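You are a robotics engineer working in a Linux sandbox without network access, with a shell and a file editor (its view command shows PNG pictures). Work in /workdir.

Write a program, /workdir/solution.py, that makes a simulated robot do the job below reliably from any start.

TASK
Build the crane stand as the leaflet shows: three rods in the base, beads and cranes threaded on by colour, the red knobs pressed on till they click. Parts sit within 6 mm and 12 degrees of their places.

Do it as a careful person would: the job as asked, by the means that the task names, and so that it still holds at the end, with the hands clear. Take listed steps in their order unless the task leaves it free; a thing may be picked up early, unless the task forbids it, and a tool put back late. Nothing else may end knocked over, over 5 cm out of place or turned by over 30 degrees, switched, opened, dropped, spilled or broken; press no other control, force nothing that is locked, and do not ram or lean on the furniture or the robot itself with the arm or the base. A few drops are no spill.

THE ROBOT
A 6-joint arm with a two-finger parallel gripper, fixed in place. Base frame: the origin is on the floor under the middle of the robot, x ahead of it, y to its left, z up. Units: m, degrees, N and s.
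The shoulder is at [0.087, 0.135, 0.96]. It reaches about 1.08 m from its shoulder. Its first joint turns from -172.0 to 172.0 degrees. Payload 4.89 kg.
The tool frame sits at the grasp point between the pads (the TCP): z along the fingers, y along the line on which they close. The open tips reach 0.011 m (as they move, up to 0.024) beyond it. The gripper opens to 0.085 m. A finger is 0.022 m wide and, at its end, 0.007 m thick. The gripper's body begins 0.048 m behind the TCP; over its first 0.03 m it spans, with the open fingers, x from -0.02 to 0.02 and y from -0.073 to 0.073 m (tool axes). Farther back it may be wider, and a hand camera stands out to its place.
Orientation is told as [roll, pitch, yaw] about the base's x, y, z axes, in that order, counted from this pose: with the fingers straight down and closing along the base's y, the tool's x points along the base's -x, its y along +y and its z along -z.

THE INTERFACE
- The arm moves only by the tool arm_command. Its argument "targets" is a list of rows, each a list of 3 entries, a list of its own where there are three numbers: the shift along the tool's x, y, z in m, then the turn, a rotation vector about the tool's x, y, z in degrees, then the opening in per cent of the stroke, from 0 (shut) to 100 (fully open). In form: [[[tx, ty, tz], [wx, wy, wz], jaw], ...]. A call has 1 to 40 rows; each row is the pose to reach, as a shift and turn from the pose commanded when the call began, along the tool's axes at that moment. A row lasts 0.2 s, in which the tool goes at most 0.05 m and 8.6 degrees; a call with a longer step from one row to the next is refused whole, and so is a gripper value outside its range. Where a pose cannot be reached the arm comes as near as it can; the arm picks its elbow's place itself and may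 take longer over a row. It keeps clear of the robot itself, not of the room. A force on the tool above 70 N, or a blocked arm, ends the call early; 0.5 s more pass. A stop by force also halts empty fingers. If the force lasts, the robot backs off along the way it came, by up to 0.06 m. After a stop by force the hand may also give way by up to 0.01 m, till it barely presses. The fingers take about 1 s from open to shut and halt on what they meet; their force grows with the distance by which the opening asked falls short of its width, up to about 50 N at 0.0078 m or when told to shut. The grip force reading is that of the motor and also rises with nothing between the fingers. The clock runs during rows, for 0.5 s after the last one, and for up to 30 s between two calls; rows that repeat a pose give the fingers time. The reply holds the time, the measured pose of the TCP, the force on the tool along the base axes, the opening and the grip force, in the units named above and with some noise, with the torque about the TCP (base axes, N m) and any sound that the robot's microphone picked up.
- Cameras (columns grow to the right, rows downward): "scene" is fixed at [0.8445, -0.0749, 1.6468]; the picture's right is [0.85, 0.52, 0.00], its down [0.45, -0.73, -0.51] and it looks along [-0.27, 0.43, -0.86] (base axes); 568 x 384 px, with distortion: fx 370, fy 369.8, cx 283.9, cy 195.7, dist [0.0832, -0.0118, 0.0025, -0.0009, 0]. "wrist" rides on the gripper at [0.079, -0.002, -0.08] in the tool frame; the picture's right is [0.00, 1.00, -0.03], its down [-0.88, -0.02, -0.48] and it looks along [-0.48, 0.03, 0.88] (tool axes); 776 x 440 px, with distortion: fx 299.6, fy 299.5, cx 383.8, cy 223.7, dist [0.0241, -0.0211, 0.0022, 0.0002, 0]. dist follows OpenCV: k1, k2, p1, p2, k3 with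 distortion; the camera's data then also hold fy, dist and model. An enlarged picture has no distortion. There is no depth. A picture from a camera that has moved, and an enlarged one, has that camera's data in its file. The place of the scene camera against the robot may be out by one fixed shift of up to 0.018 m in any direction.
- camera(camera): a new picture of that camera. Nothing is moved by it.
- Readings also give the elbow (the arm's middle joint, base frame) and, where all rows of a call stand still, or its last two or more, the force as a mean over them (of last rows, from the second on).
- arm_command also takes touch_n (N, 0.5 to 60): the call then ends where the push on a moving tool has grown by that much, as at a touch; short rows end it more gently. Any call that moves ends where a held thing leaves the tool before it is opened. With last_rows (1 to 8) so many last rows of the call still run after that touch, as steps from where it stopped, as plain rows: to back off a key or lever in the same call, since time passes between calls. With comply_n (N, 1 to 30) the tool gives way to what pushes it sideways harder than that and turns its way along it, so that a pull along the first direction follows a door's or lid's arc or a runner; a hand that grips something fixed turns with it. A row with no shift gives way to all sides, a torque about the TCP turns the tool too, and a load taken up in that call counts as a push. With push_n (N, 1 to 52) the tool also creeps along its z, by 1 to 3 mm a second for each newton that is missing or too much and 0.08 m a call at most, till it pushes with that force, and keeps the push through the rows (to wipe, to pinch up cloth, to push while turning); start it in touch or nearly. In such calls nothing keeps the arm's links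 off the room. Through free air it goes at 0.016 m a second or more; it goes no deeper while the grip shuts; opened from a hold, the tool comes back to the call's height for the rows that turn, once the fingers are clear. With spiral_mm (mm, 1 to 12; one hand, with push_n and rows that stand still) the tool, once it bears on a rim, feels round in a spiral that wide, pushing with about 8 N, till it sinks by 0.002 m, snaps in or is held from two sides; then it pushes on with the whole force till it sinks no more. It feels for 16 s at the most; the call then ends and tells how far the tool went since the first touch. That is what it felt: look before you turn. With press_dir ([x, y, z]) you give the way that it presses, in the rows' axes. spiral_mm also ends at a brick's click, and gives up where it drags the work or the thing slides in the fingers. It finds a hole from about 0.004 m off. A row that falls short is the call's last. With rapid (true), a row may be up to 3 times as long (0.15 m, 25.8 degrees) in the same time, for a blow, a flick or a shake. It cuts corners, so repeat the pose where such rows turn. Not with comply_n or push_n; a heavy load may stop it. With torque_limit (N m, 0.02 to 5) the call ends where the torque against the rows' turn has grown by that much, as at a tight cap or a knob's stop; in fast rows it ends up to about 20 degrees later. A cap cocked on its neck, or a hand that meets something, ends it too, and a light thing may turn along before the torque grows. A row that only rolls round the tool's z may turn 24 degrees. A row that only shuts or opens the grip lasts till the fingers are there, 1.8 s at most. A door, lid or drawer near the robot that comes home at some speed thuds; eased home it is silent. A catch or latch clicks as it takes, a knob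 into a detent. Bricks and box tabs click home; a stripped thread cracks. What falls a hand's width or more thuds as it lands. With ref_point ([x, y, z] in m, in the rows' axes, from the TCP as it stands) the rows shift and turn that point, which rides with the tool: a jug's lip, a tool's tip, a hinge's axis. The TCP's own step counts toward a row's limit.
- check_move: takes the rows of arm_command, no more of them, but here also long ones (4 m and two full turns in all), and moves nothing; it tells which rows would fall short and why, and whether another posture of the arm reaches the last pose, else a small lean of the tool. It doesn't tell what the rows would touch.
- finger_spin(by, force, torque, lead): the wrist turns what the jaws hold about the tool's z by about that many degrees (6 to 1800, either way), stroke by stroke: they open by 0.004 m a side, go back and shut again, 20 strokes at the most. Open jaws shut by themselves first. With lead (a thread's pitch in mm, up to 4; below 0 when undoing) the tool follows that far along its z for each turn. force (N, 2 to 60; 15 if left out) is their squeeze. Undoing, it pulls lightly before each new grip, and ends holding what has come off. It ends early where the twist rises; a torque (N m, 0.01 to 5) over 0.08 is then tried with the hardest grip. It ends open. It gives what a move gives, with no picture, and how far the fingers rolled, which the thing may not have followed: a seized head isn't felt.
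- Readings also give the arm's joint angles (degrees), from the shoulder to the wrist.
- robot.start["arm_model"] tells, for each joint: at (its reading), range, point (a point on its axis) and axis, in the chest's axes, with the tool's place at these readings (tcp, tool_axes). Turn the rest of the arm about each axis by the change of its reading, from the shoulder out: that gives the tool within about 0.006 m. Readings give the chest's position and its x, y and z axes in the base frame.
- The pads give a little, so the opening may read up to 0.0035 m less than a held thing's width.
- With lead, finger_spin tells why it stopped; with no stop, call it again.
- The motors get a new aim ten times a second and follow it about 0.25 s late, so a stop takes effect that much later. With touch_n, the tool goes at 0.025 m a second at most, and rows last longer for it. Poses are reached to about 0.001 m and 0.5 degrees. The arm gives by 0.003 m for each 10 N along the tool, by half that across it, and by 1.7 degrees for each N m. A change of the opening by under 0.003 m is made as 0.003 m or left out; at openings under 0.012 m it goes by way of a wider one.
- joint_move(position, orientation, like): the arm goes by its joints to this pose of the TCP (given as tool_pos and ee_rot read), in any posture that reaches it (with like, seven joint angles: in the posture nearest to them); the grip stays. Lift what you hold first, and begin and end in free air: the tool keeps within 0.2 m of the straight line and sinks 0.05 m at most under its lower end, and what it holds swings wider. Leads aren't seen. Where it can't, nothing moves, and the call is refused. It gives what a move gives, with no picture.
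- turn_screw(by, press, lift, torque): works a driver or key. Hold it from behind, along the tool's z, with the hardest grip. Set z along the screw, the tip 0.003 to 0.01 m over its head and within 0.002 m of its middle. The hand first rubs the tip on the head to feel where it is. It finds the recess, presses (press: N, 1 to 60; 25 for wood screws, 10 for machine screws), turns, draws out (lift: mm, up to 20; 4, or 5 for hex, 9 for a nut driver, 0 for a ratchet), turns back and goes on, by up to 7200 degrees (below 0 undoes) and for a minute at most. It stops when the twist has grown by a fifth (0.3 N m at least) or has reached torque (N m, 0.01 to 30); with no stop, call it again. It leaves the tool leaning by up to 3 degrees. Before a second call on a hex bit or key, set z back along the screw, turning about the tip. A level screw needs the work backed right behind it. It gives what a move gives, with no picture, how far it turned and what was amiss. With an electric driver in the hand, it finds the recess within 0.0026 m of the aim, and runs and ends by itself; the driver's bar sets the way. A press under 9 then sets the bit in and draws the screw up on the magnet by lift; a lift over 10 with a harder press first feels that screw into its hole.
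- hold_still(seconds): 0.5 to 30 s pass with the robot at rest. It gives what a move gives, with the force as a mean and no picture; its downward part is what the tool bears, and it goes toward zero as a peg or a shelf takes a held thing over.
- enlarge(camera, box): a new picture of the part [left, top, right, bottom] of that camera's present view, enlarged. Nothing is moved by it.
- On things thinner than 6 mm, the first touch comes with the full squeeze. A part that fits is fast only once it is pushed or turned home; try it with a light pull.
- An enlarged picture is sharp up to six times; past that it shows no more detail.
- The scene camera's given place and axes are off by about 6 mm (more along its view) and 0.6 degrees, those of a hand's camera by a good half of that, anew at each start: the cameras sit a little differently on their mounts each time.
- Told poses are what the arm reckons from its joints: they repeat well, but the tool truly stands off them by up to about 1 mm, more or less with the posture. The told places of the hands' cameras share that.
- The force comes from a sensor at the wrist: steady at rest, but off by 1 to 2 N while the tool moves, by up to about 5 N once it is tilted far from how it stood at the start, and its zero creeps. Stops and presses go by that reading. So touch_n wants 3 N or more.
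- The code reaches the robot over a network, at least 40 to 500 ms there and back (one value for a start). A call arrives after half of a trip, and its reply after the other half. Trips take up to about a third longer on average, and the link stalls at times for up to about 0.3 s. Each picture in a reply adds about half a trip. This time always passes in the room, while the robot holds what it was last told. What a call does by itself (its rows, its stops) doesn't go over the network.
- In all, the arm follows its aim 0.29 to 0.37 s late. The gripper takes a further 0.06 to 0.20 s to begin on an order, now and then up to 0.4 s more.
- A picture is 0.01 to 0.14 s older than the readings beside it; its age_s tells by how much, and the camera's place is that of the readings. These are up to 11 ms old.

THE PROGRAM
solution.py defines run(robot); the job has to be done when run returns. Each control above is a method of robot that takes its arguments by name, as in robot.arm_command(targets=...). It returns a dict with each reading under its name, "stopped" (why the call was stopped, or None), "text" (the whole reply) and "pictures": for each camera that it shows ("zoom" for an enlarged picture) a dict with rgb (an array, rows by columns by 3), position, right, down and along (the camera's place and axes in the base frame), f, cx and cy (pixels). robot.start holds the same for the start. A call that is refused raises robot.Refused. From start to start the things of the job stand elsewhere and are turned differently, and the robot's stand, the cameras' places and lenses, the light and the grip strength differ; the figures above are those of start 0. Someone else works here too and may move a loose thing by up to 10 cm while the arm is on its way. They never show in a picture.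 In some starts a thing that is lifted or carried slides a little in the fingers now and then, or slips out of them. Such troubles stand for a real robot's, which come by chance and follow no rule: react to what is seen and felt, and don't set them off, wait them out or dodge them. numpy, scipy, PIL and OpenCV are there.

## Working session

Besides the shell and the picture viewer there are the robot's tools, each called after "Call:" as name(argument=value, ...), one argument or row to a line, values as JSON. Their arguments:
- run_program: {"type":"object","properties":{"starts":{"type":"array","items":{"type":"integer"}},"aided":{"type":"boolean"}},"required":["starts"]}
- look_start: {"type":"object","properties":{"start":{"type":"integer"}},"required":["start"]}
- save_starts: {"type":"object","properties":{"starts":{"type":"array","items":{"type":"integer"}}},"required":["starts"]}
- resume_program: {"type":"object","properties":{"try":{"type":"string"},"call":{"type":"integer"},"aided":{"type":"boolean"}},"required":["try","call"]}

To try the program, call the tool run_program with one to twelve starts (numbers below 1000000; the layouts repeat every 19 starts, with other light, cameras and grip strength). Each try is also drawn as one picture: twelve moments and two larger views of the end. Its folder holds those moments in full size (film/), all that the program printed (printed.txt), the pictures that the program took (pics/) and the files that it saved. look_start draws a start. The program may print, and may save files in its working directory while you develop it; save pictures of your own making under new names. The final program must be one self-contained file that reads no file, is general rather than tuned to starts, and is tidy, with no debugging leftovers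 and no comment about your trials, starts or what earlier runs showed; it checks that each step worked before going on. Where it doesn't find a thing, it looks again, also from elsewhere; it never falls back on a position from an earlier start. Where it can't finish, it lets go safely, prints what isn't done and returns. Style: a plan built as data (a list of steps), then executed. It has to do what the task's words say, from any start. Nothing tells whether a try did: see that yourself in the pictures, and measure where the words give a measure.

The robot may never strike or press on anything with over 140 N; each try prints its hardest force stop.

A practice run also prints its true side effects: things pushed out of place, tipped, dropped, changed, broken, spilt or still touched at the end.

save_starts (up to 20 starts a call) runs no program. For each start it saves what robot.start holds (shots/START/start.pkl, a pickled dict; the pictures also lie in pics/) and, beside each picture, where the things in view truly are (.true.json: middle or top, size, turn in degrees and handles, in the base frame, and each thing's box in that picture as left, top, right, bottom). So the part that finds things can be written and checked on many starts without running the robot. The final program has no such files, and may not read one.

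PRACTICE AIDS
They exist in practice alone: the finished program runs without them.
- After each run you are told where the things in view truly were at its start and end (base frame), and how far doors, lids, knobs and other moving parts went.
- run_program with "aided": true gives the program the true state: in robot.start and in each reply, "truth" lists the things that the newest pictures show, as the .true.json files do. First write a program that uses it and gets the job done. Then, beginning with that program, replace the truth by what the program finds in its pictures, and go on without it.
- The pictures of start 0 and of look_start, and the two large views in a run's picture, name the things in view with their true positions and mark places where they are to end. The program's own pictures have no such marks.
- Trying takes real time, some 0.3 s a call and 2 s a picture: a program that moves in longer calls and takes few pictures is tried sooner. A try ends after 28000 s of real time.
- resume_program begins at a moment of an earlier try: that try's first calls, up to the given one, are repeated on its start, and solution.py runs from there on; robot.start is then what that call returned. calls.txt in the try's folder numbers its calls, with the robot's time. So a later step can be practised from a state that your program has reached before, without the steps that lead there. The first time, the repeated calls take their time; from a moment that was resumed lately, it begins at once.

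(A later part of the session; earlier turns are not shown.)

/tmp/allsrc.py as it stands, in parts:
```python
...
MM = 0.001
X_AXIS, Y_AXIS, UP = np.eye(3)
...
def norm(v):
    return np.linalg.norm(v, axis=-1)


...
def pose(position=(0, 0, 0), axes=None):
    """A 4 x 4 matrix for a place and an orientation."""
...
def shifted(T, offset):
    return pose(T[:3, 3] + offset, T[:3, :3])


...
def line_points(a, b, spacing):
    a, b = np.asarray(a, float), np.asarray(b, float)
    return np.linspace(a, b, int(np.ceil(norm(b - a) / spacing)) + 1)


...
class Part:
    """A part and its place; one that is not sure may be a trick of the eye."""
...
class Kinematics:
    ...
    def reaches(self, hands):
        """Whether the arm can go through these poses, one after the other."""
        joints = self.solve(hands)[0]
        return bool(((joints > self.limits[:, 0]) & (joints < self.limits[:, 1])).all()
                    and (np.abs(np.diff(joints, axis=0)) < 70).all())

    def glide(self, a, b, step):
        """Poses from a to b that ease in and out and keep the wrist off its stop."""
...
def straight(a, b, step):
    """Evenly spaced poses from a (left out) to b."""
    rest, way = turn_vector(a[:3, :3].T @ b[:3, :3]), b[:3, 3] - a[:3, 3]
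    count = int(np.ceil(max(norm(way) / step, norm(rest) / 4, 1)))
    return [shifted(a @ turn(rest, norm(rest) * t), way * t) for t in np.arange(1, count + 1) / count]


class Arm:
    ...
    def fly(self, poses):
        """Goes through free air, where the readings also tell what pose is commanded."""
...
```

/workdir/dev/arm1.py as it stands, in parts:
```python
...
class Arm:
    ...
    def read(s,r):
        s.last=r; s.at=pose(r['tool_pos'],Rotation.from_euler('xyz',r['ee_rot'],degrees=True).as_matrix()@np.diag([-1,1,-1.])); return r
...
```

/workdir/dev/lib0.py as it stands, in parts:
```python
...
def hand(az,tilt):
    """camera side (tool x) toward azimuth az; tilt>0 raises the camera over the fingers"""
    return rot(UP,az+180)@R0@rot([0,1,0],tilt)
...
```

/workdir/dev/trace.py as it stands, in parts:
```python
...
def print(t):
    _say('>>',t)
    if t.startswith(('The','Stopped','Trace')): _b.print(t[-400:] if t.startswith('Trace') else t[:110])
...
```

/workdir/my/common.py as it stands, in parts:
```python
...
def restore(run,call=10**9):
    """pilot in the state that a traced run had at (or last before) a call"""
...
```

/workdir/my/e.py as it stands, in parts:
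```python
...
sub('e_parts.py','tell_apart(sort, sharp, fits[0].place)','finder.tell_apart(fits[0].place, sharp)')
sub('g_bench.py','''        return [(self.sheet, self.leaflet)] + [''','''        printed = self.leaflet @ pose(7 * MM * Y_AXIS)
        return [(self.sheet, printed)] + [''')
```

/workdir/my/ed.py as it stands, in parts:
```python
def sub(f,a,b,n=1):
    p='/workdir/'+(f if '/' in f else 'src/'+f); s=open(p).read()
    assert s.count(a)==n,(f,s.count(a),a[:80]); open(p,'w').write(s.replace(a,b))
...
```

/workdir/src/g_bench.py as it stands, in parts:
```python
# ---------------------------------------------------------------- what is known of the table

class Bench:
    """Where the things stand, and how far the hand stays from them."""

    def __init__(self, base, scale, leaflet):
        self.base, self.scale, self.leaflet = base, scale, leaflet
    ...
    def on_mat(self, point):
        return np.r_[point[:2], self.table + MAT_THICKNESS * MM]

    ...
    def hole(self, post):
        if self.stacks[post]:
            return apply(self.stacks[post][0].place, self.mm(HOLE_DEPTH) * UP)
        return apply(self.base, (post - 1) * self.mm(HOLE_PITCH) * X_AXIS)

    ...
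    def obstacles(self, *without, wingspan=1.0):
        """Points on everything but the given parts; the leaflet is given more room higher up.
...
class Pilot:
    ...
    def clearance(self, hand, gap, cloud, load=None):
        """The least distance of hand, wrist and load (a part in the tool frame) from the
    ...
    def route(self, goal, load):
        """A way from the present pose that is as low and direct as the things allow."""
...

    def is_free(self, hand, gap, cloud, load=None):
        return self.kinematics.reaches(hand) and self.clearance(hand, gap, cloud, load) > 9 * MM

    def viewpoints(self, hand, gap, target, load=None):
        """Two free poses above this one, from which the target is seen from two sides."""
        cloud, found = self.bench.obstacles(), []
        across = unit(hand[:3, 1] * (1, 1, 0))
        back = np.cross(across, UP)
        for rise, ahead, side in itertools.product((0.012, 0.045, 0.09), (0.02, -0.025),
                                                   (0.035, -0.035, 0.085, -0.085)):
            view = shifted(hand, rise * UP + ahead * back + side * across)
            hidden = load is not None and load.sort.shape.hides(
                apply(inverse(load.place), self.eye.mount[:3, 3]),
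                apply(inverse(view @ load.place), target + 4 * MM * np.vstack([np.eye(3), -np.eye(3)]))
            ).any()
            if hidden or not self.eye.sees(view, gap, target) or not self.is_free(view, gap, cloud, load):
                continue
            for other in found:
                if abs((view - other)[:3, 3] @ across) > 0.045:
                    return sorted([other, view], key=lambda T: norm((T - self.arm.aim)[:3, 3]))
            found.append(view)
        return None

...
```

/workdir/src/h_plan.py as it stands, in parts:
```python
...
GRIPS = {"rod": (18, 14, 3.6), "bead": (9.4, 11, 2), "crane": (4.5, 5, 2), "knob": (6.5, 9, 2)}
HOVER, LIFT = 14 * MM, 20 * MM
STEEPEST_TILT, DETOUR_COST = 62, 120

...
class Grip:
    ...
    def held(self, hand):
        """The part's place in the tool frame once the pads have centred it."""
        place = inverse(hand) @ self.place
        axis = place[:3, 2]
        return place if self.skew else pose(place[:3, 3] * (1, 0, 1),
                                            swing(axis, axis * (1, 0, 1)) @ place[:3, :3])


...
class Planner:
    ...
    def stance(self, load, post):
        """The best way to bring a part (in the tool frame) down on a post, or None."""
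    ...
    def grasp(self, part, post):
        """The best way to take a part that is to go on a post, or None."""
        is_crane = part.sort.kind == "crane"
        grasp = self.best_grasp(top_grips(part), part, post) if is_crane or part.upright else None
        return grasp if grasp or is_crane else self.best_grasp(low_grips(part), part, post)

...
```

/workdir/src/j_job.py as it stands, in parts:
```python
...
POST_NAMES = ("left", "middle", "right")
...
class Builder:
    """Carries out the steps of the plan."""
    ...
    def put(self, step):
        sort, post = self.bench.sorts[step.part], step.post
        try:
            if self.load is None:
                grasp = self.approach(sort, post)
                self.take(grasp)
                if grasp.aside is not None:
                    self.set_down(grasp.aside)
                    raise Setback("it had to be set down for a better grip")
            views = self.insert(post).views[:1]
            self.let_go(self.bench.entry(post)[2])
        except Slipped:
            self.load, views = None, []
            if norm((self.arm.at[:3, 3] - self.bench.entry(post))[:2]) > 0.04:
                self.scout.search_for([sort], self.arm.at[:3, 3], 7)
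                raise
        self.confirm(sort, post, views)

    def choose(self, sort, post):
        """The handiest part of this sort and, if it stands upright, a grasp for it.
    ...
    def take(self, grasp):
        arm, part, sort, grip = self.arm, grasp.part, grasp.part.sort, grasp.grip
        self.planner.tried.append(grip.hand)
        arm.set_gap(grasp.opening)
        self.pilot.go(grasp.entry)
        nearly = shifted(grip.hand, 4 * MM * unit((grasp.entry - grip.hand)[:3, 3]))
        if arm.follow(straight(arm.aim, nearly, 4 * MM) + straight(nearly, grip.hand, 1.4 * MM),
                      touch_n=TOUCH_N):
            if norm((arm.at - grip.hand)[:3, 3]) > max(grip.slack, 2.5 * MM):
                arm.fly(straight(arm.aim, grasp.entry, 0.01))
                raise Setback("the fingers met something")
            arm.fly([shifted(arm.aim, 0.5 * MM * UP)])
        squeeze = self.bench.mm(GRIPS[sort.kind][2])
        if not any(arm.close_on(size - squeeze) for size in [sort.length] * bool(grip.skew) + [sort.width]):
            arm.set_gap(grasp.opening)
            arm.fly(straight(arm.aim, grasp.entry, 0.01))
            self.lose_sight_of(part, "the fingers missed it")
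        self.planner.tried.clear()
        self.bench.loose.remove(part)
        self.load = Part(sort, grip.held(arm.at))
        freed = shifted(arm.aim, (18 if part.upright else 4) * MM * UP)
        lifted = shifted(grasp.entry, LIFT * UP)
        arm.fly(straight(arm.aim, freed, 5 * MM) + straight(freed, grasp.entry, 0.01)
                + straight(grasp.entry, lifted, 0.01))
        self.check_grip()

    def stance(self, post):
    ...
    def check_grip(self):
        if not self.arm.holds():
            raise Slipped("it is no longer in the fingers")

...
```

```bash
cd /workdir && for r in 029_start2011 030_start2023; do echo == $r; grep -n "left the tool\|DROP\|slip" runs/$r/trace.txt | head; done; grep -H "left the tool" runs/029_*/trace.txt runs/030_*/trace.txt | cut -c1-200; cat dev/trace.py | head -120
```

```text
== 029_start2011
93:[236 62s]     ! stopped in row 1: the held thing left the tool; the commanded pose is  None [0.2 0.3 0. ] [727.6 208.5 773.5]
96:[243 72s] >> put the bead (middle): it slipped out of the fingers
144:[365 96s]     ! stopped in row 10: the held thing left the tool; the commanded pose is thud [-0.3 -0.2  0. ] [662.1 341.8 884.5]
160:[410 136s] >> put the knob (left): it slipped out of the fingers
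== 030_start2023
30:[77 36s]     ! stopped in row 14: the held thing left the tool; the commanded pose is None [-0.5 -0.5 -0.3] [797.2 408.9 920.8]
33:[84 47s] >> put the rod (right): it slipped out of the fingers
61:[157 61s]     ! stopped in row 2: the held thing left the tool; the commanded pose is  None [ 0.8 -0.4  1.1] [874.7  68.  767.2]
62:[157 61s] >> put the bead (right): it slipped out of the fingers
65:[166 63s]     ! stopped in row 3: the held thing left the tool; the commanded pose is  None [0.3 0.3 0. ] [823.7  50.2 777.8]
68:[173 71s] >> put the bead (right): it slipped out of the fingers
180:[452 123s]     ! stopped in row 9: the held thing left the tool; the commanded pose is  None [ 0.1 -0.9  0.3] [772.5  73.8 815.6]
194:[491 141s] >> put the knob (right): it slipped out of the fingers
runs/029_start2008/trace.txt:[96 40s]     ! stopped in row 3: the held thing left the tool; the commanded pose is  None [-0.6 -0.4 -0.6] [753.2 -45.8 789.6]
runs/029_start2011/trace.txt:[236 62s]     ! stopped in row 1: the held thing left the tool; the commanded pose is  None [0.2 0.3 0. ] [727.6 208.5 773.5]
runs/029_start2011/trace.txt:[365 96s]     ! stopped in row 10: the held thing left the tool; the commanded pose is thud [-0.3 -0.2  0. ] [662.1 341.8 884.5]
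runs/030_start2021/trace.txt:[238 74s]     ! stopped in row 20: the held thing left the tool; the commanded pose is thud [-0.5  0.5  0. ] [582.3 307.  931.9]
runs/030_start2021/trace.txt:[254 82s]     ! stopped in row 8: the held thing left the tool; the commanded pose is  None [ 0.1 -0.3  0.3] [887.9  98.1 817.1]
runs/030_start2021/trace.txt:[445 119s]     ! stopped in row 12: the held thing left the tool; the commanded pose is None [ 0.2 -1.1 -0.4] [742.4 181.2 874.2]
runs/030_start2023/trace.txt:[77 36s]     ! stopped in row 14: the held thing left the tool; the commanded pose is None [-0.5 -0.5 -0.3] [797.2 408.9 920.8]
runs/030_start2023/trace.txt:[157 61s]     ! stopped in row 2: the held thing left the tool; the commanded pose is  None [ 0.8 -0.4  1.1] [874.7  68.  767.2]
runs/030_start2023/trace.txt:[166 63s]     ! stopped in row 3: the held thing left the tool; the commanded pose is  None [0.3 0.3 0. ] [823.7  50.2 777.8]
runs/030_start2023/trace.txt:[452 123s]     ! stopped in row 9: the held thing left the tool; the commanded pose is  None [ 0.1 -0.9  0.3] [772.5  73.8 815.6]


# ======== dev tracing
import time as _time, pickle as _pickle, traceback as _tb
np.set_printoptions(precision=2, suppress=True, linewidth=200)
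_T0=_time.time(); _N=[0]; _LOG=[]; _PICS=[]; _STATE={}
import builtins as _b
_F=[]
def _say(*a):
    if not _F: _F.append(open('trace.txt','w'))
    _b.print('[%d %.0fs]'%(_N[0],_time.process_time()),*a,flush=True,file=_F[0])
def print(t):
    _say('>>',t)
    if t.startswith(('The','Stopped','Trace')): _b.print(t[-400:] if t.startswith('Trace') else t[:110])
def _d(A,B): return '%s %s'%((A-B)[:3,3]*1000,turn_vector(A[:3,:3]@B[:3,:3].T))
def _fit(f): return 'None' if f is None else 'score %.2f/%.2f at %s lean %.1f yaw %.1f'%(f.score,f.worst,f.place[:3,3]*1000,angle_between(f.place[:3,2],UP),bearing(f.place[:3,0]))
def _overlay(name,shape,place,pictures):
    ims=[]
    for p in pictures:
        im=p.rgb[:,:,::-1].copy(); m=Match(shape,p); m.lay(place)
        for q in m.pixels: cv2.circle(im,tuple(np.round(q*16).astype(int)),14,(255,0,255),-1,cv2.LINE_AA,4)
        ims.append(im)
    if ims: cv2.imwrite('ov_%03d_%s.jpg'%(_N[0],name.replace(' ','_')),np.hstack([i[:440] for i in ims]),[1,88])
def _hook(owner,name,after):
    old=owner[name] if isinstance(owner,dict) else getattr(owner,name)
    def new(*a,**k):
        g=after(*a,**k); next(g); r=old(*a,**k)
        try: g.send(r)
        except StopIteration: pass
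        return r
    owner.__setitem__(name,new) if isinstance(owner,dict) else setattr(owner,name,new)
def _h(owner,name): return lambda f:_hook(owner,name,f)
@_h(globals(),'fit_pads')
def _(p):
    f=yield; _say('pads',_fit(f),turn_vector(f.place[:3,:3]))
@_h(globals(),'find_base')
def _(p,*a):
    f=yield; _say('base',_fit(f),f and f.scale)
@_h(globals(),'measure_part')
def _(part,pictures,*a):
    f=yield; _say('  measure',part.sort.name,_fit(f),'moved',f and (Part(part.sort,f.place).middle-part.middle)*1000)
    _overlay('m_'+part.sort.name,part.sort.shape,f.place if f else part.place,pictures)
@_h(globals(),'find_bore')
def _(k,p):
    o=k.place; r=yield
    if not k.upright or o is not k.place: _say('    bore',r,'FLIP'*(o is not k.place))
@_h(globals(),'measure_shape')
def _(shape,hue,guess,pictures,reach):
    f=yield; _say('    shape',_fit(f),'moved',(f.place-guess)[:3,3]*1000); _overlay('shape',shape,f.place,pictures)
@_h(Scout,'fit_in_place')
def _(s,part,pictures,*a):
    old=part.place; r=yield; f=r or _STATE['fit']; _say('  inplace',part.sort.name,r is not None,'%.2f/%.2f'%(f.score,f.worst),_d(f.place,old)); _overlay('in_'+part.sort.name,part.sort.shape,f.place,pictures)
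@_h(Eye,'take')
def _(s,*a):
    p=yield; _PICS[:]=[p]
@_h(globals(),'refine')
def _(*a,**k):
    _STATE['fit']=yield; _STATE.setdefault('all',[]).append(_STATE['fit'])
@_h(globals(),'fit_in_hand')
def _(load,picture):
    _STATE['all']=[]; L=load.place; r=yield; ax=L[:3,2]; F=np.array([np.cross(Y_AXIS,ax),Y_AXIS,ax]); d=F@(r-L)[:3,3]*1000
    _say('  load','NONE' if r is L else 'SLID' if norm(d)>1.5 else 'kept',load.sort.name,'%.2f'%max(f.score for f in _STATE['all']),d,F@turn_vector(r[:3,:3]@L[:3,:3].T)); _overlay('load',load.sort.shape,picture.hand@r,[picture])
@_h(Builder,'set_down')
def _(s,*a):
    yield; p=s.bench.loose[-1]; _say('  set down',p.sort.name,p.middle*1000,'lean %.0f'%angle_between(p.place[:3,2],UP),'height %.1f'%((p.lowest-s.bench.table)*1000))
@_h(Planner,'stroke')
def _(s,crane,angle):
    r=yield; _say('  stroke',crane.sort.name,'%.1f'%angle,r and (len(r),s.kinematics.solve(r[8])[0][0].round()))
@_h(Planner,'shove')
def _(s,p):
    r=yield; _say('>>  shove',p.sort.name,apply(inverse(s.bench.base),p.middle)*1000,r and 'lean %d by %s'%(angle_between(r.hand[:3,2],-UP),(r.end-r.start)[:3,3]@s.bench.base[:3,:3]*1000))
@_h(Scout,'read_colours')
def _(s):
    _say('colours',(yield))
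@_h(Scout,'register')
def _(s,pictures,centre,*a,**k):
    yield; _say('register',centre,' '.join('%s%d%s'%(k[:3],len(s.known(v)),'*'*sum(not p.upright for p in s.known(v))+'?'*sum(not p.sure for p in s.known(v) if k!='peg')) for k,v in s.bench.sorts.items() if s.unbuilt(v) and k not in('peg','ring')))
    ims=[]
    for p in pictures[:3]:
        im=p.rgb[:440,:,::-1].copy()
        for part in s.bench.loose:
            m=Match(part.sort.shape,p); m.lay(part.place,120)
            for q in m.pixels: im[min(int(q[1]+.5),439),int(q[0]+.5)]=(255,0,255)
        ims.append(im)
    cv2.imwrite('ov_%03d_reg.jpg'%_N[0],np.hstack(ims),[1,92])
@_h(Builder,'do')
def _(s,step):
    _say('STEP',step); yield
@_h(Builder,'take')
def _(s,g):
    h=g.grip.hand; _say('  take cost %.0f tilt %.0f skew %.0f open %.1f'%(g.cost,angle_between(h[:3,2],-UP)*np.sign(h[2,0]+1e-9),g.grip.skew,g.opening*1000),'aside' if g.aside is not None else '','in',(g.entry-h)[:3,3].round(3)*1000,'q',s.arm.kinematics.solve(h)[0][0].round()); yield
    _say('  taken gap %.2f width %.2f'%(s.arm.gap*1000,g.part.sort.width*1000))
@_h(Builder,'lower')
def _(s,st,post,*a):
    r=yield; _say('  lower',r,a[0],'drop %.1f'%(st.drop*1000),'vs seat',((s.arm.at@s.load.place)[:3,3]-s.bench.seat(s.load.sort,post))*1000,'F',s.arm.force,'q',s.arm.kinematics.solve(s.arm.at)[0][0].round())
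_STATES={}
def _dump(s):
    B=s.bench; f=lambda ps:[(p.sort.name,p.place,p.sure) for p in ps]
    _STATES[_N[0]]=(B.base,B.scale,B.leaflet,f(B.loose),[f(x) for x in B.stacks],B.clearings,B.extent,s.pilot.eye.mount,s.arm.aim,s.arm.gap)
    _pickle.dump(_STATES,open('states.pkl','wb'))
@_h(Builder,'choose')
def _(s,*a):
    _dump(s); yield
@_h(Scout,'register')
def _(s,*a,**k):
    yield; _dump(s)
class _Robot:
    def __init__(s,r): s.r=r; s.start=r.start; s.Refused=r.Refused
    def __getattr__(s,name):
        def call(**k):
            _N[0]+=1; r=getattr(s.r,name)(**k)
            e={a:b for a,b in r.items() if a not in('pictures','text')}
            e['pictures']={c:{a:b for a,b in p.items() if a!='rgb'} for c,p in r.get('pictures',{}).items()}
            _LOG.append((name,k,e))
            if r.get('stopped') or r.get('heard'): _say('    !',(r.get('stopped') or '')[:70],r.get('heard'),np.array(r.get('force')),np.array(r.get('tool_pos'))*1000)
            return r
        return call
_run=run
def run(robot):
    _R=_Robot(robot)
```

```bash
cd /workdir && ls shots | tr '\n' ' '; python - <<'E'
import cv2,glob,numpy as np
ims=[]
for s in range(1000,1012):
    f=glob.glob(f'shots/{s}/pics/*scene.png')
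    if f: ims.append(cv2.imread(f[0]))
if len(ims)<12:
    ims=[cv2.imread(glob.glob(f'shots/{s}/pics/*scene.png')[0]) for s in range(12)]
ims=[cv2.resize(i,(568,384)) for i in ims]
cv2.imwrite('/tmp/scenes.jpg',np.vstack([np.hstack(ims[i:i+3]) for i in range(0,12,3)]))
E
grep -n "def find_clearings" -A32 src/d_survey.py
```

```text
0 1 10 1000 1001 1002 1003 1004 1005 1006 1007 1008 1009 1010 1011 1012 1013 1014 1015 1016 1017 1018 1019 11 12 13 14 15 16 17 18 19 2 20 23 26 3 33 35 38 4 42 5 6 7 8 9 68:def find_clearings(pictures, centre, things):
69-    """Spots on the table, among the things (points) but far from each, that look even."""
70-    step = 3 * MM
71-    grid = level_grid(centre, 0.65, step)
72-    values, seen = seen_from_above(pictures, [p.shade for p in pictures], grid)
73-    shade = (values * seen).sum(0) / np.maximum(seen.sum(0), 1e-3)
74-    uneven = np.sqrt(np.abs(cv2.blur(shade ** 2, (21, 21)) - cv2.blur(shade, (21, 21)) ** 2))
75-    cells = np.clip((things - grid[0, 0])[:, :2] / step, 0, len(grid) - 1).astype(np.int32)
76-    free = np.ones(shade.shape, np.uint8)
77-    free[cells[:, 1], cells[:, 0]] = 0
78-    among = cv2.fillConvexPoly(np.zeros_like(free), cv2.convexHull(cells), 1)
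79-    room = np.minimum(cv2.distanceTransform(free, cv2.DIST_L2, 5) * step, 0.12)
80-    return [grid[at] for at in peaks(among * room - 0.3 * uneven, 0.04 / step, 0, 12)]
81-
82-
83-def matched_points(pictures):
84-    """Points in space whose looks are the same in two of the pictures."""
85-    sift, cloud = cv2.SIFT_create(contrastThreshold=0.02), []
86-    marks = [sift.detectAndCompute(cv2.cvtColor(p.rgb, cv2.COLOR_RGB2GRAY), p.clear.astype(np.uint8))
87-             for p in pictures]
88-    for (a, (keys_a, looks_a)), (b, (keys_b, looks_b)) in itertools.combinations(zip(pictures, marks), 2):
89-        eyes = np.array([a.eye, b.eye])
90-        if min(len(keys_a), len(keys_b)) < 2 or norm(a.eye - b.eye) < 0.05:
91-            continue
92-        for best, second in cv2.BFMatcher().knnMatch(looks_a, looks_b, k=2):
93-            if best.distance < 0.8 * second.distance:
94-                rays = np.array([a.rays(keys_a[best.queryIdx].pt), b.rays(keys_b[best.trainIdx].pt)])
95-                point = meet_rays(eyes, rays)
96-                if angle_between(point - eyes, rays).max() < 0.2 < 5 < angle_between(*rays):
97-                    cloud.append(point)
98-    return np.reshape(cloud, (-1, 3))
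99-
100-
```

View /tmp/scenes.jpg

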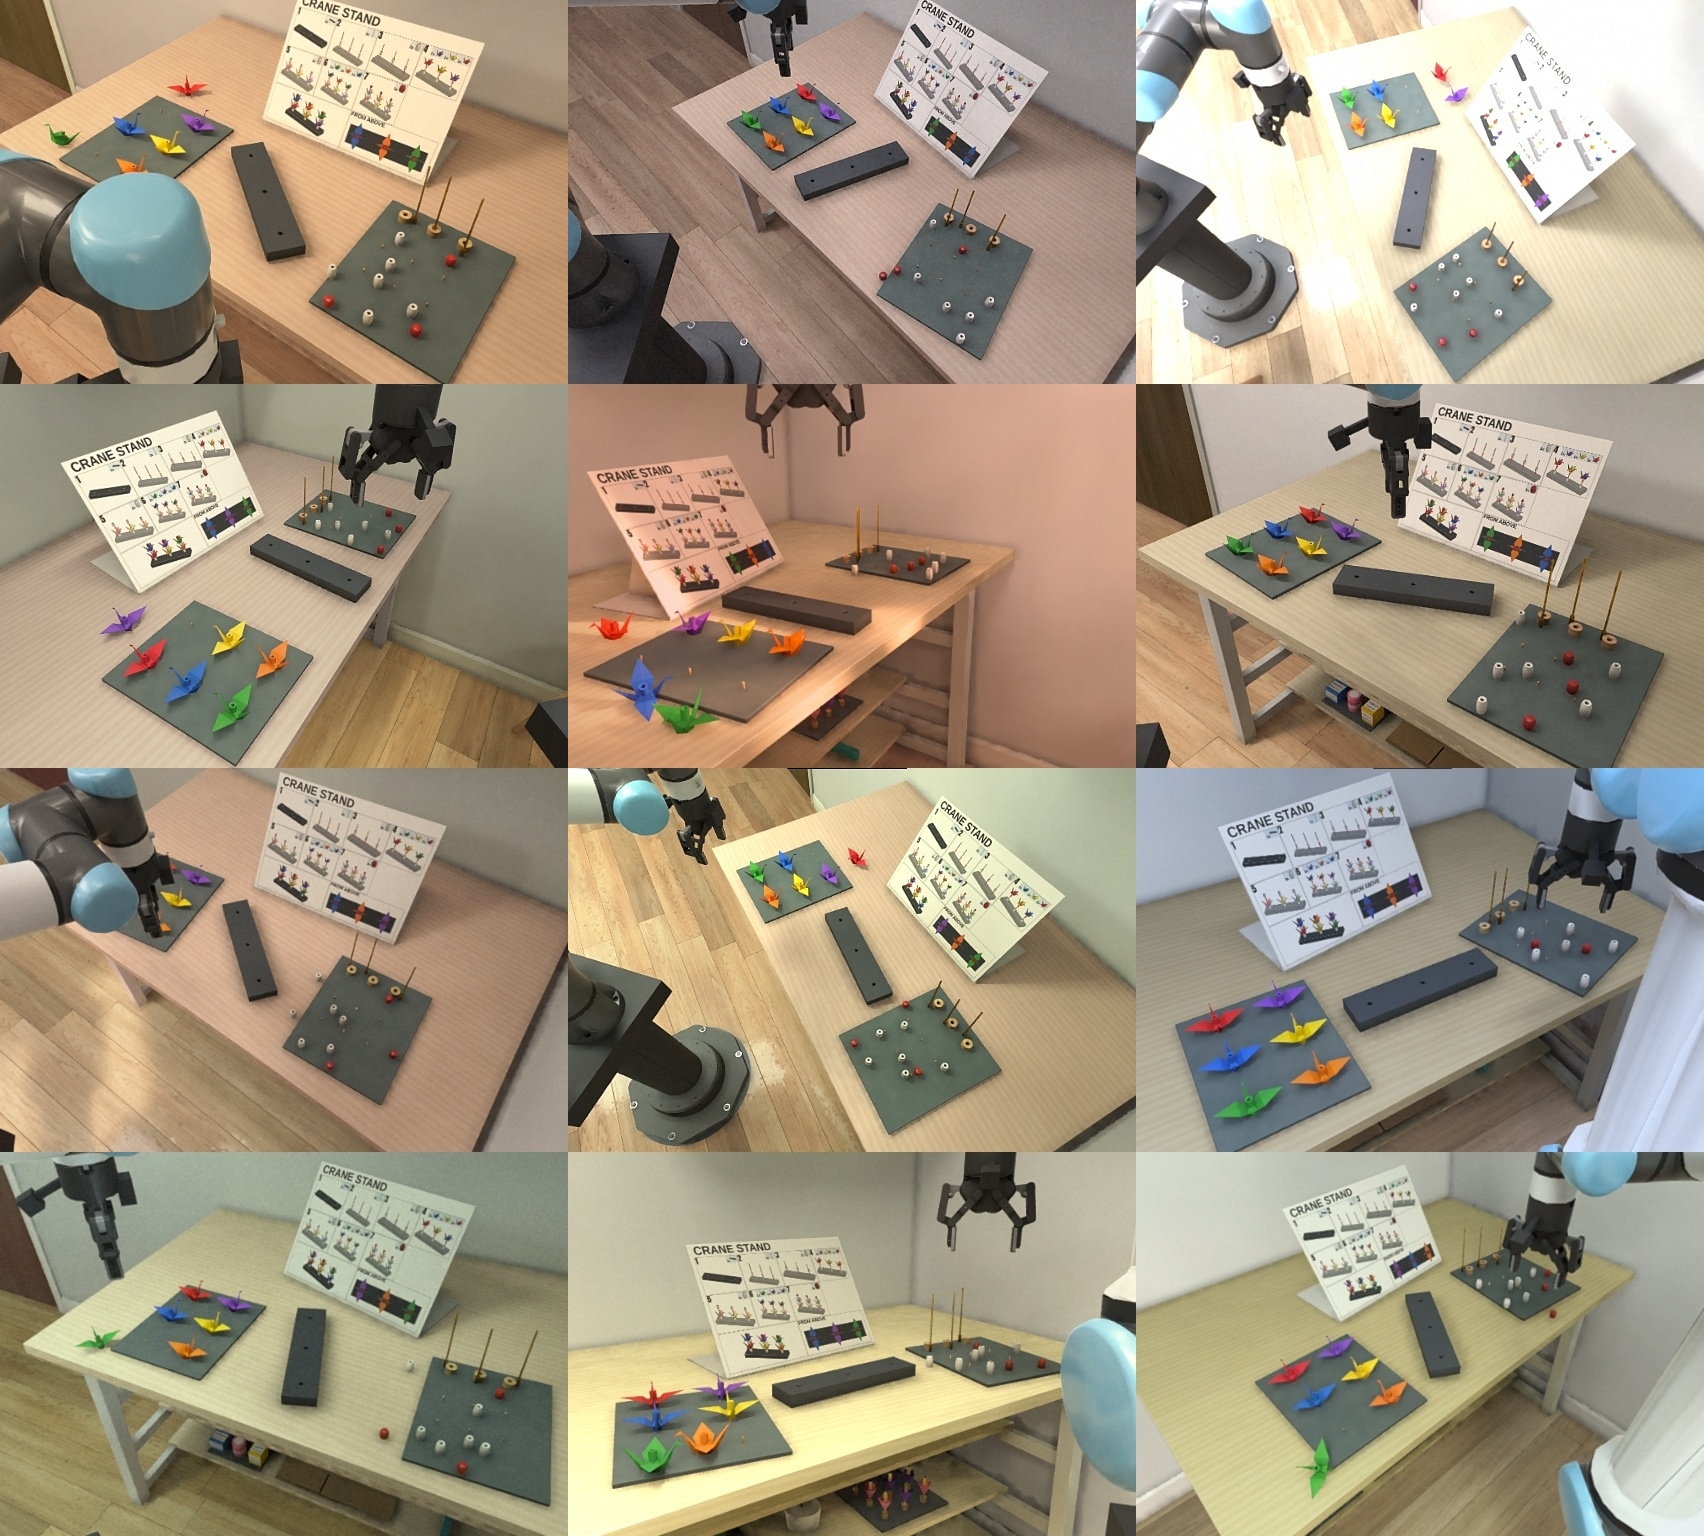

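```bash
cd /workdir && grep -n "peg\|MAT_THICK\|ring\b\|\"knob\"\|\"bead\"" src/b_shapes.py src/e_parts.py | head -30; cat my/ed.py; cat my/common.py; ls my dev; grep -n "def finger_boxes" -A14 src/b_shapes.py
```

```text
src/b_shapes.py:6:LENGTH = {"rod": 140.0, "bead": 24.7, "crane": 30.0, "knob": 18.6, "ring": 15.0, "peg": 8.0}
src/b_shapes.py:7:GRIP_WIDTH = {"rod": 3.6, "bead": 15.0, "crane": 10.7, "knob": 17.0, "ring": 24.0, "peg": 4.0}
src/b_shapes.py:8:FOOT_LENGTH, KNOB_SET_DEPTH, MAT_THICKNESS = 19.0, 6.4, 7.5
src/b_shapes.py:12:    "bead": [(2.4, 0.9), (3.3, 0), (6, 0), (7.5, 6.2), (7.5, 18.5), (6, 24.7),
src/b_shapes.py:14:    "knob": [(0, 0), (6.2, 0), (8.45, 4.5), (8.45, 14.1), (6.2, 18.6), (0, 18.6)],
src/b_shapes.py:15:    "ring": [(4.2, 0), (12, 0), (12, 15), (5, 15), (4.2, 14), (4.2, 0)],
src/b_shapes.py:16:    "peg": [(0, 0), (2, 0), (2, 7.4), (1.4, 8), (0, 8)],
src/e_parts.py:6:PATCHES = {"rod": (3, 30, 36, 0.02), "bead": (10, 5, 3, 0.15), "knob": (10, 5, 3, 0.15),
src/e_parts.py:7:           "crane": (19, 14, 12, 0.2), "ring": (12, 9, 0, 0.2), "peg": (6, 1.5, 0, 0.2)}
src/e_parts.py:15:    angles = {"rod": (91, 99, 85, 77, 69), "bead": (90,), "knob": (90,)}
src/e_parts.py:24:        self.hue = {"rod": BRASS_HUE, "knob": CRANE_HUES["red"]}.get(kind, CRANE_HUES.get(colour))
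src/e_parts.py:39:        if self.kind in ("crane", "knob"):
src/e_parts.py:49:        if self.kind == "bead":
src/e_parts.py:80:        if sort.kind == "knob":
src/e_parts.py:136:        if sort.kind == "bead":
src/e_parts.py:199:            if fit.score > GOOD_FIT and (sort.kind != "bead" or fill > 0.25):
src/e_parts.py:219:    fits = [fit for fit in finder.find([part], fallen=not part.upright or sort.kind == "knob")
src/e_parts.py:229:    if sort.kind == "knob" and fit.place[:3, 2] @ part.place[:3, 2] < -0.5:
src/e_parts.py:242:    bore, rim = (sample(picture.smooth[..., 0], picture.project(ring)) for ring in (bore, rim))
def sub(f,a,b,n=1):
    p='/workdir/'+(f if '/' in f else 'src/'+f); s=open(p).read()
    assert s.count(a)==n,(f,s.count(a),a[:80]); open(p,'w').write(s.replace(a,b))
def between(f,a,z,b):
    p='/workdir/'+(f if '/' in f else 'src/'+f); s=open(p).read()
    assert s.count(a)==1,(f,s.count(a),a[:80]); i=s.index(a); j=s.index(z,i+1) if z else len(s); open(p,'w').write(s[:i]+b+s[j:])
import glob,pickle,json,time,sys
_src=''.join(open(f).read() for f in sorted(glob.glob('/workdir/src/*.py')))
open('/tmp/allsrc.py','w').write(_src)
exec(compile(_src,'/tmp/allsrc.py','exec'))
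np.set_printoptions(precision=2,suppress=True,linewidth=160)
def told(w): return pose(w['position'],Rotation.from_matrix(np.array([w['right'],w['down'],w['along']]).T).as_matrix())
def load(run):
    D=pickle.load(open(run+'/log.pkl','rb')); L=D['log'] if isinstance(D,dict) else D
    L=[l for l in L if not l.get('scene')]
    for l in L:
        if 'at' not in l: l['at']=pose(l['p'],l['R'])
    Ms=np.array([inverse(l['at'])@told(l['pic']) for l in L])
    mount=pose(Ms[:,:3,3].mean(0),Rotation.from_matrix(Ms[:,:3,:3]).mean().as_matrix())
    return L,mount
def mk(l,mount,true):
    hand=told(l['pic'])@inverse(mount); return Picture(l['pic'],hand@true,hand,l['gap'])
def draw(m,place,im=None,col=(0,0,255),k=1):
    if im is None: im=cv2.resize(m.picture.rgb[:,:,::-1],None,fx=k,fy=k,interpolation=cv2.INTER_CUBIC)
    m.lay(place)
    for p,n,r in zip(m.pixels,m.normals,m.rim):
        cv2.circle(im,tuple(np.round(((p+.5)*k-.5)*16).astype(int)),12,col if r else (255,0,255),-1,cv2.LINE_AA,4)
    return im
def grid(ims,cols,out='/workdir/my/m.png',k=1):
    ims=[cv2.resize(i,None,fx=k,fy=k,interpolation=cv2.INTER_AREA) for i in ims]
    H=max(i.shape[0] for i in ims);W=max(i.shape[1] for i in ims)
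    M=np.zeros(((len(ims)+cols-1)//cols*H,cols*W,3),np.uint8)
    for j,im in enumerate(ims): M[j//cols*H:j//cols*H+im.shape[0],j%cols*W:j%cols*W+im.shape[1]]=im if im.ndim==3 else im[...,None]
    cv2.imwrite(out,M)
def truth(n): return json.load(open(f'/workdir/shots/{n%19}/pics/000_scene.true.json'))['things']
import os
def calibrated(run):
    L,mount=load(run); N={l['name']:l for l in L}
    f='/tmp/cal_'+run.strip('/').split('_')[-1]+'.pkl'
    if not os.path.exists(f):
        P=[Picture(N[n]['pic'],mount,np.eye(4),N[n]['gap'] if N[n]['gap']>0.002 else -0.0013) for n in(('pads_open','pads_shut') if 'pads_open' in N else ('open','f20'))]
        pl=fit_pads(P).place
        pickle.dump((inverse(pl)@mount,colour_cast(P[0],pl)),open(f,'wb'))
    true,cast=pickle.load(open(f,'rb'))
    def mk(l):
        hand=told(l['pic'])@inverse(mount); return Picture(l['pic'],hand@true,hand,l['gap'],cast)
    return lambda *names:[mk(l) for l in L if l['name'] in names or (names[0].endswith('*') and l['name'].startswith(names[0][:-1]))]

class Run:
    """pictures of a traced run by call number"""
    def __init__(s,run):
        s.dir=run if '/' in run else glob.glob('/workdir/runs/'+run+'*')[0]
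        s.start,s.L=pickle.load(open(s.dir+'/calls.pkl','rb'))
        files=[f for f in sorted(glob.glob(s.dir+'/pics/*.png'),key=lambda f:int(os.path.basename(f).split('_')[0])) if not os.path.basename(f).startswith('000_')]
        s.calls=[i+1 for i,(n,k,e) in enumerate(s.L) if e['pictures']]
        s.files=dict(zip(s.calls,files[-len(s.calls):])); s.state={}
        class R: pass
        r=R(); r.start=s.start; arm=Arm(r); s.eye=Eye(r,arm); s.arm=arm
        for i,(n,k,e) in enumerate(s.L):
            if 'tool_pos' in e: arm.note(e)
            s.state[i+1]=(arm.at,arm.gap)
        Ms=np.array([inverse(s.state[c][0])@told(s.shot(c,False)) for c in s.calls if s.L[c-1][1].get('camera')!='scene'])
        s.told=pose(Ms[:,:3,3].mean(0),Rotation.from_matrix(Ms[:,:3,:3]).mean().as_matrix())
        if os.path.exists(s.dir+'/cal.pkl'):
            s.eye.mount,s.eye.cast=s.mount,s.cast=pickle.load(open(s.dir+'/cal.pkl','rb')); return
        first=[c for c in s.calls if s.L[c-1][0]=='camera'][0]
        cal=[c for c in s.calls if c<first][-2:]
        P=[Picture(s.shot(c),s.eye.told_mounts[0],pose(),s.state[c][1]) for c in cal]
        pl=fit_pads(P).place; s.mount=inverse(pl)@s.eye.told_mounts[0]; s.cast=colour_cast(P[-1],pl)
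        s.eye.mount,s.eye.cast=s.mount,s.cast
    def shot(s,c,rgb=True):
        d=dict(list(s.L[c-1][2]['pictures'].values())[0])
        if rgb: d['rgb']=cv2.imread(s.files[c])[:,:,::-1].copy()
        return d
    def __call__(s,*cs):
        out=[]
        for c in cs:
            d=s.shot(c); hand=told(d)@inverse(s.told); out.append(Picture(d,hand@s.mount,hand,s.state[c][1],s.cast))
        return out
    def before(s,c,n): return [k for k in s.calls if k<=c][-n:]
    def show(s,cs,cols=3,k=.66):
        ims=[]
        for c in cs:
            im=cv2.imread(s.files[c]); cv2.putText(im,str(c),(5,25),0,.9,(255,0,255),2); ims.append(im)
        grid(ims,cols,k=k)
def mock(n):
    """pilot on the true layout n (leaflet placed as in a surveyed layout)"""
    S=pickle.load(open('/tmp/surv.pkl','rb')); st=pickle.load(open(f'/workdir/shots/{n}/start.pkl','rb'))
    class R: start=st
    arm=Arm(R); eye=Eye(R,arm); T=truth(n); tb=[t for t in T if 'base' in t['name']][0]
    base=pose([*tb['centre'][:2],tb['foot_top_z'][1]])@turn(UP,tb['yaw'])
    if base[:3,1]@base[:3,3]<0: base=base@turn(UP,180)
    b0,_,_,l0=S.get(n,S[0])
    if b0[:3,0]@l0[:3,0]<0: b0=b0@turn(UP,180)
    bench=Bench(base,tb['size'][0]/.3,l0 if n in S else base@inverse(b0)@l0)
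    bench.extent=np.vstack([bench.extent]+[t['centre'] for t in T])
    return Pilot(arm,eye,bench),T
def build(bench,upto=6):
    for post in range(3):
        for nm in ['rod','bead','red crane','bead','blue crane','knob'][:upto]:
            s=bench.sorts[nm]; bench.stacks[post].append(Part(s,pose(bench.seat(s,post),bench.base[:3,:3])))
def truth_of(n):
    d=f'/workdir/shots/{n}/pics/'; T=json.load(open(d+'000_scene.true.json'))['things']
    for t in json.load(open(d+'000_wrist.true.json'))['things']:
        if not any(t['name']==u['name'] and norm(np.subtract(t['centre'],u['centre']))<.004 for u in T): T.append(t)
    return T
def bench_of(R):
    """bench as surveyed in a traced run (cached)"""
    f='/tmp/bench_'+os.path.basename(R.dir)+'.pkl'
    if not os.path.exists(f):
        cs=[c for c in R.calls if R.L[c-1][0]=='camera'][:6]; P=R(*cs)
        centre=R.arm.kinematics.hub*(1,1,0)+0.72*unit((P[2].eye-R.arm.kinematics.hub)*(1,1,0))
        centre[2]=rough_level(P[:-1],centre)+11*MM; b=find_base(P[:-1],centre,0.45)
        exec(_src[_src.index('def leaning_plane'):_src.index('def find_leaflet')].replace('< 30','< 15'),globals())
        l=find_leaflet(P,b.place[2,3]-BASE_SIZE[2]*MM)
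        pickle.dump((b.place@turn(UP,0 if b.place[:3,0]@l[:3,0]>0 else 180),b.scale,l),open(f,'wb'))
    return Bench(*pickle.load(open(f,'rb')))
def registers(R):
    """(call, centre) of the searches of a traced run"""
    import re
    f=R.dir+'/trace.txt'
    return [(int(m[1]),np.array(m[2].split(),float)) for m in re.finditer(r'\[(\d+) \d+s\] register \[(.*?)\]',open(f).read())]

def hand_cases(kind):
    for c in pickle.load(open('/tmp/hand.pkl','rb')):
        if c['name'].split()[-1]==kind:
            c['P']=[Picture(dict(d,rgb=cv2.imread(f)[:,:,::-1].copy()),cam,pose(),gap,cast) for f,d,cam,gap,cast in c['pics']]
            w=c['name'].split(); c['sort']=Sort(w[-1],c['scale'],w[0] if len(w)>1 else None); yield c

def fallen_sets(pattern='019_*'):
    import re
    for d in sorted(glob.glob('/workdir/runs/'+pattern)):
        R=Run(d); bench=bench_of(R)
        for m in re.finditer(r'\[(\d+) \d+s\] register \[(.*?)\]',open(d+'/trace.txt').read()):
            if ',' in m[2]: yield os.path.basename(d),bench,R(*R.before(int(m[1]),3)),np.array(eval(m[2]))
        if '018_' in d: yield os.path.basename(d),bench,R(*R.calls[-3:]),bench.on_mat(bench.base[:3,3])

def restore(run,call=10**9):
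    """pilot in the state that a traced run had at (or last before) a call"""
    d=glob.glob('/workdir/runs/'+run)[0]; S=pickle.load(open(d+'/states.pkl','rb')); st=pickle.load(open(d+'/calls.pkl','rb'))[0]
    base,scale,leaflet,loose,stacks,clear,extent,mount,aim,gap=S[max(k for k in S if k<=call)]
    class R: start=st
    arm=Arm(R); eye=Eye(R,arm); eye.mount=mount; arm.aim=arm.at=aim; arm.gap=gap; B=Bench(base,scale,leaflet)
    f=lambda ps:[Part(B.sorts[n],p,s) for n,p,s in ps]
    B.loose,B.stacks,B.clearings,B.extent=f(loose),[f(x) for x in stacks],clear,extent
    return Pilot(arm,eye,B)
dev:
arm1.py
e1.py
e10.py
e11.py
e12.py
e2.py
e3.py
e4.py
e5.py
e6.py
e7.py
e8.py
e9.py
lib0.py
trace.py

my:
calls.py
common.py
e.py
ed.py
m.png
m2.png
mk_hand.py
mkresume.py
mont.py
replay.py
scenes0.png
scenes12.png
scenes18.png
scenes6.png
show.py
t1.py
t2.py
t3.py
t4.py
t5.py
t6.py
t_base.py
t_chart.py
t_col.py
t_col2.py
t_col3.py
t_cr.py
t_fall.py
t_foot.py
t_hand.py
t_hand2.py
t_knob.py
t_knob2.py
t_knob3.py
t_leaf.py
t_meas.py
t_miss.py
t_ov.py
t_pads.py
t_pads2.py
t_parts.py
t_plan.py
t_reg.py
t_roll.py
t_roll2.py
t_shape.py
t_shove.py
t_shove2.py
t_sift.py
t_slips.py
tri1.py
149:def finger_boxes(gap):
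150-    """Boxes (mm, tool frame) round each pad, the finger's back and its links."""
151-    h, t = gap / 2 / MM, finger_reach(gap) / MM
152-    boxes = np.array([[(-11, h, t - 37.5), (11, h + 7.5, t)],
153-                      [(-8, h + 7, t - 42), (8, h + 16.5, t - 6)],
154-                      [(-20, h + 2, t - 60), (20, h + 34, t - 40)],
155-                      [(-20, min(h + 2, 14), -78), (20, 60 + 0.31 * h, t - 56)]])
156-    return np.concatenate([boxes, np.sort(boxes * (1, -1, 1), axis=1)])
157-
158-
159-def pad_mesh(gap):
160-    """The grey sides of both pads, which the wrist camera faces."""
161-    inner, end = gap / 2 / MM + 1.45, finger_reach(gap) / MM - 2.2
162-    return [t for y in (1, -1) for t in quad(
163-        (11, inner * y, end), (11, (inner + 5.1) * y, end),
```

```bash
cd /workdir && cp -r src /tmp/src_v8 && cd my && export OMP_NUM_THREADS=1 && python - <<'E'
from ed import *
sub('g_bench.py','''    def viewpoints(self, hand, gap, target, load=None):''','''    def low_way(self, post, load):
        """Poses that lift a load just clear of the mat and carry it level toward a post,
        to where it can still rise freely; none if there is no room for that."""
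        bench, aim, gap, cloud = self.bench, self.arm.aim, self.arm.gap, self.bench.obstacles()
        height = Part(load.sort, aim @ load.place).lowest - bench.on_mat(aim[:3, 3])[2]
        start, goal, ends = shifted(aim, max(LIFT - height, LIFT / 2) * UP), bench.hole(post), []

        def is_free(hand):
            return self.is_free(hand, gap, cloud, load)

        for mark in line_points(goal, bench.leaflet[:3, 3], 0.06):
            level = straight(start, pose(np.r_[mark[:2], start[2, 3]], start[:3, :3]), 0.012)
            ends += list(itertools.takewhile(is_free, [start] + level))[3:-1]
        for end in sorted(ends, key=lambda end: norm(end[:3, 3] - goal)):
            if all(self.is_free(shifted(end, rise * UP), gap, cloud, load, 0.025)
                   for rise in np.arange(0.18, 0.03, -0.02)):
                return straight(aim, start, 5 * MM) + self.kinematics.glide(start, end, 0.02)
        return []

    def viewpoints(self, hand, gap, target, load=None):''')
sub('g_bench.py','''    def is_free(self, hand, gap, cloud, load=None):
        return self.kinematics.reaches(hand) and self.clearance(hand, gap, cloud, load) > 9 * MM''','''    def is_free(self, hand, gap, cloud, load=None, room=9 * MM):
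        return self.kinematics.reaches(hand) and self.clearance(hand, gap, cloud, load) > room''')
sub('g_bench.py','''known of the table

class Bench''','''known of the table

HOVER, LIFT = 14 * MM, 20 * MM


class Bench''')
sub('h_plan.py','HOVER, LIFT = 14 * MM, 20 * MM\n','')
sub('j_job.py','''        freed = shifted(arm.aim, (18 if part.upright else 4) * MM * UP)
        lifted = shifted(grasp.entry, LIFT * UP)
        arm.fly(straight(arm.aim, freed, 5 * MM) + straight(freed, grasp.entry, 0.01)
                + straight(grasp.entry, lifted, 0.01))
        self.check_grip()
''','''
    def lift(self, grasp, post):
        """Parts that can roll are carried low over the table; the others leave the way the hand came."""
        arm, rolls = self.arm, self.load.sort.kind in ("bead", "knob")
        poses = self.pilot.low_way(post, self.load) if rolls and grasp.aside is None else []
        if not poses:
            freed = shifted(arm.aim, (18 if grasp.part.upright else 4) * MM * UP)
            poses = (straight(arm.aim, freed, 5 * MM) + straight(freed, grasp.entry, 0.01)
                     + straight(grasp.entry, shifted(grasp.entry, LIFT * UP), 0.01))
        arm.fly(poses)
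        self.check_grip()
''')
sub('j_job.py','''                self.take(grasp)
''','''                self.take(grasp)
                self.lift(grasp, post)
''')
E
cat > t_low.py <<'E'
from common import *
import re
rows=[]
for d in sorted(glob.glob('/workdir/runs/030_*'))[:int(sys.argv[1])]:
    S=pickle.load(open(d+'/states.pkl','rb'))
    steps=[(int(m[1]),m[2],POST_NAMES.index(m[3])) for m in re.finditer(r'\[(\d+) \d+s\] STEP put the (bead|knob) \((\w+)\)',open(d+'/trace.txt').read())]
    out=[]
    for c,kind,post in steps:
        P=restore(os.path.basename(d),c); B=Builder(P)
        try: part,g=B.choose(P.bench.sorts[kind],post)
        except Exception as e: out.append('x'); continue
        if not g: out.append('-'); continue
        P.bench.loose.remove(part); P.arm.aim=P.arm.at=g.grip.hand; P.arm.gap=part.sort.width
        load=Part(part.sort,g.grip.held(g.grip.hand)); t=time.process_time(); w=P.low_way(post,load); t=time.process_time()-t
        goal=P.bench.hole(post); d0=norm((g.grip.hand[:3,3]-goal)[:2])*1000
        if w:
            P.arm.aim=w[-1]; t2=time.process_time(); st=B.planner.stance(load,post); r=P.route(st.views[0],load); t2=time.process_time()-t2
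            out.append('%s%d>%d(%.1f,%.1f,%d)'%(kind[0],d0,norm((w[-1][:3,3]-goal)[:2])*1000,t,t2,len(r)))
        else: out.append('%s%d NO'%(kind[0],d0))
    print(d[-4:],' '.join(out))
E
python t_low.py 12
```

```text
2012 b401>118(0.3,0.1,16) b220>199(0.1,0.5,18) b297>181(0.1,0.1,12) b365>212(0.2,0.1,19) b301>185(0.2,0.1,18) b323 NO k464 NO k330>224(0.2,0.2,25) k279>120(0.1,0.2,16)
2013 b284>165(0.2,0.1,13) b196>115(0.1,0.1,10) b144>124(0.2,0.1,12) b371>153(0.2,0.1,12) b219>164(0.2,0.1,11) b114>94(0.2,0.1,11) k473>309(0.3,0.3,21) k433>213(0.3,0.1,15) k304 NO
2014 b498>176(0.2,0.1,12) b313>197(0.1,0.1,19) b203>155(0.1,0.1,11) b475>287(0.2,0.1,16) b251>237(0.1,0.4,18) b134>101(0.1,0.2,15) k378>330(0.1,0.3,28) k363>237(0.2,0.4,20) k98>136(0.1,0.2,16)
2015 b531 NO b271>200(0.1,0.5,19) b221>93(0.2,0.2,11) b488>316(0.2,0.3,22) b326 NO b139>93(0.1,0.2,12) k511>428(0.1,0.5,28) k364 NO k159 NO
2016 b254>89(0.2,0.1,11) b347 NO b243>92(0.3,0.1,9) b416>107(0.2,0.1,11) b374 NO b349>100(0.4,0.1,11) k431>359(0.1,0.1,19) k261>165(0.1,0.2,14) k327>133(0.4,0.2,13)
2017 b564>517(0.1,0.5,33) b223>190(0.1,0.4,20) b149>83(0.1,0.1,9) b438>309(0.2,0.4,26) b305>199(0.2,0.2,18) b246>95(0.2,0.1,10) k538>352(0.2,0.5,28) k356>225(0.2,0.2,23) k277 NO
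2018 b288>92(0.3,0.1,9) b248>118(0.2,0.1,10) b294>91(0.2,0.1,10) b472>415(0.1,0.1,22) b306 NO b300>96(0.2,0.1,11) k356>130(0.3,0.1,12) k442>184(0.2,0.1,14) k364>134(0.1,0.1,12)
2019 b483>381(0.1,0.1,20) b222>142(0.1,0.1,11) b158>119(0.2,0.1,10) b451>380(0.1,0.1,20) b269>116(0.2,0.1,12) b195>114(0.2,0.1,15) k451>291(0.2,0.1,16) k268>227(0.1,0.3,18) k252>142(0.2,0.1,13)
2020 b400>318(0.1,0.3,27) b378>236(0.2,0.4,20) b243>127(0.1,0.1,10) b385 NO b206 NO b276>138(0.1,0.1,11) k360>333(0.2,0.3,27) k246>187(0.1,0.1,18) k194>147(0.1,0.2,14)
2021 b397>105(0.2,0.1,10) b445>410(0.1,0.2,24) b294>86(0.3,0.1,11) b390>106(0.4,0.1,10) b467 NO b436>342(0.1,0.2,21) k360>128(0.4,0.2,13) k308 NO k495>141(0.3,0.2,16)
2022 b532 NO b383>294(0.1,0.4,21) b193>95(0.1,0.1,11) b373>273(0.2,0.1,18) b276>194(0.2,0.2,18) b248>94(0.1,0.1,11) k472>319(0.3,0.2,28) k389>212(0.3,0.2,22) k235 NO
2023 b321>178(0.2,0.1,18) b255>92(0.2,0.2,11) b388>92(0.2,0.1,9) b473>298(0.2,0.3,21) b407>107(0.2,0.1,12) b288>103(0.1,0.1,11) k382>191(0.3,0.2,14) k261>136(0.2,0.1,12) k365 NO
```

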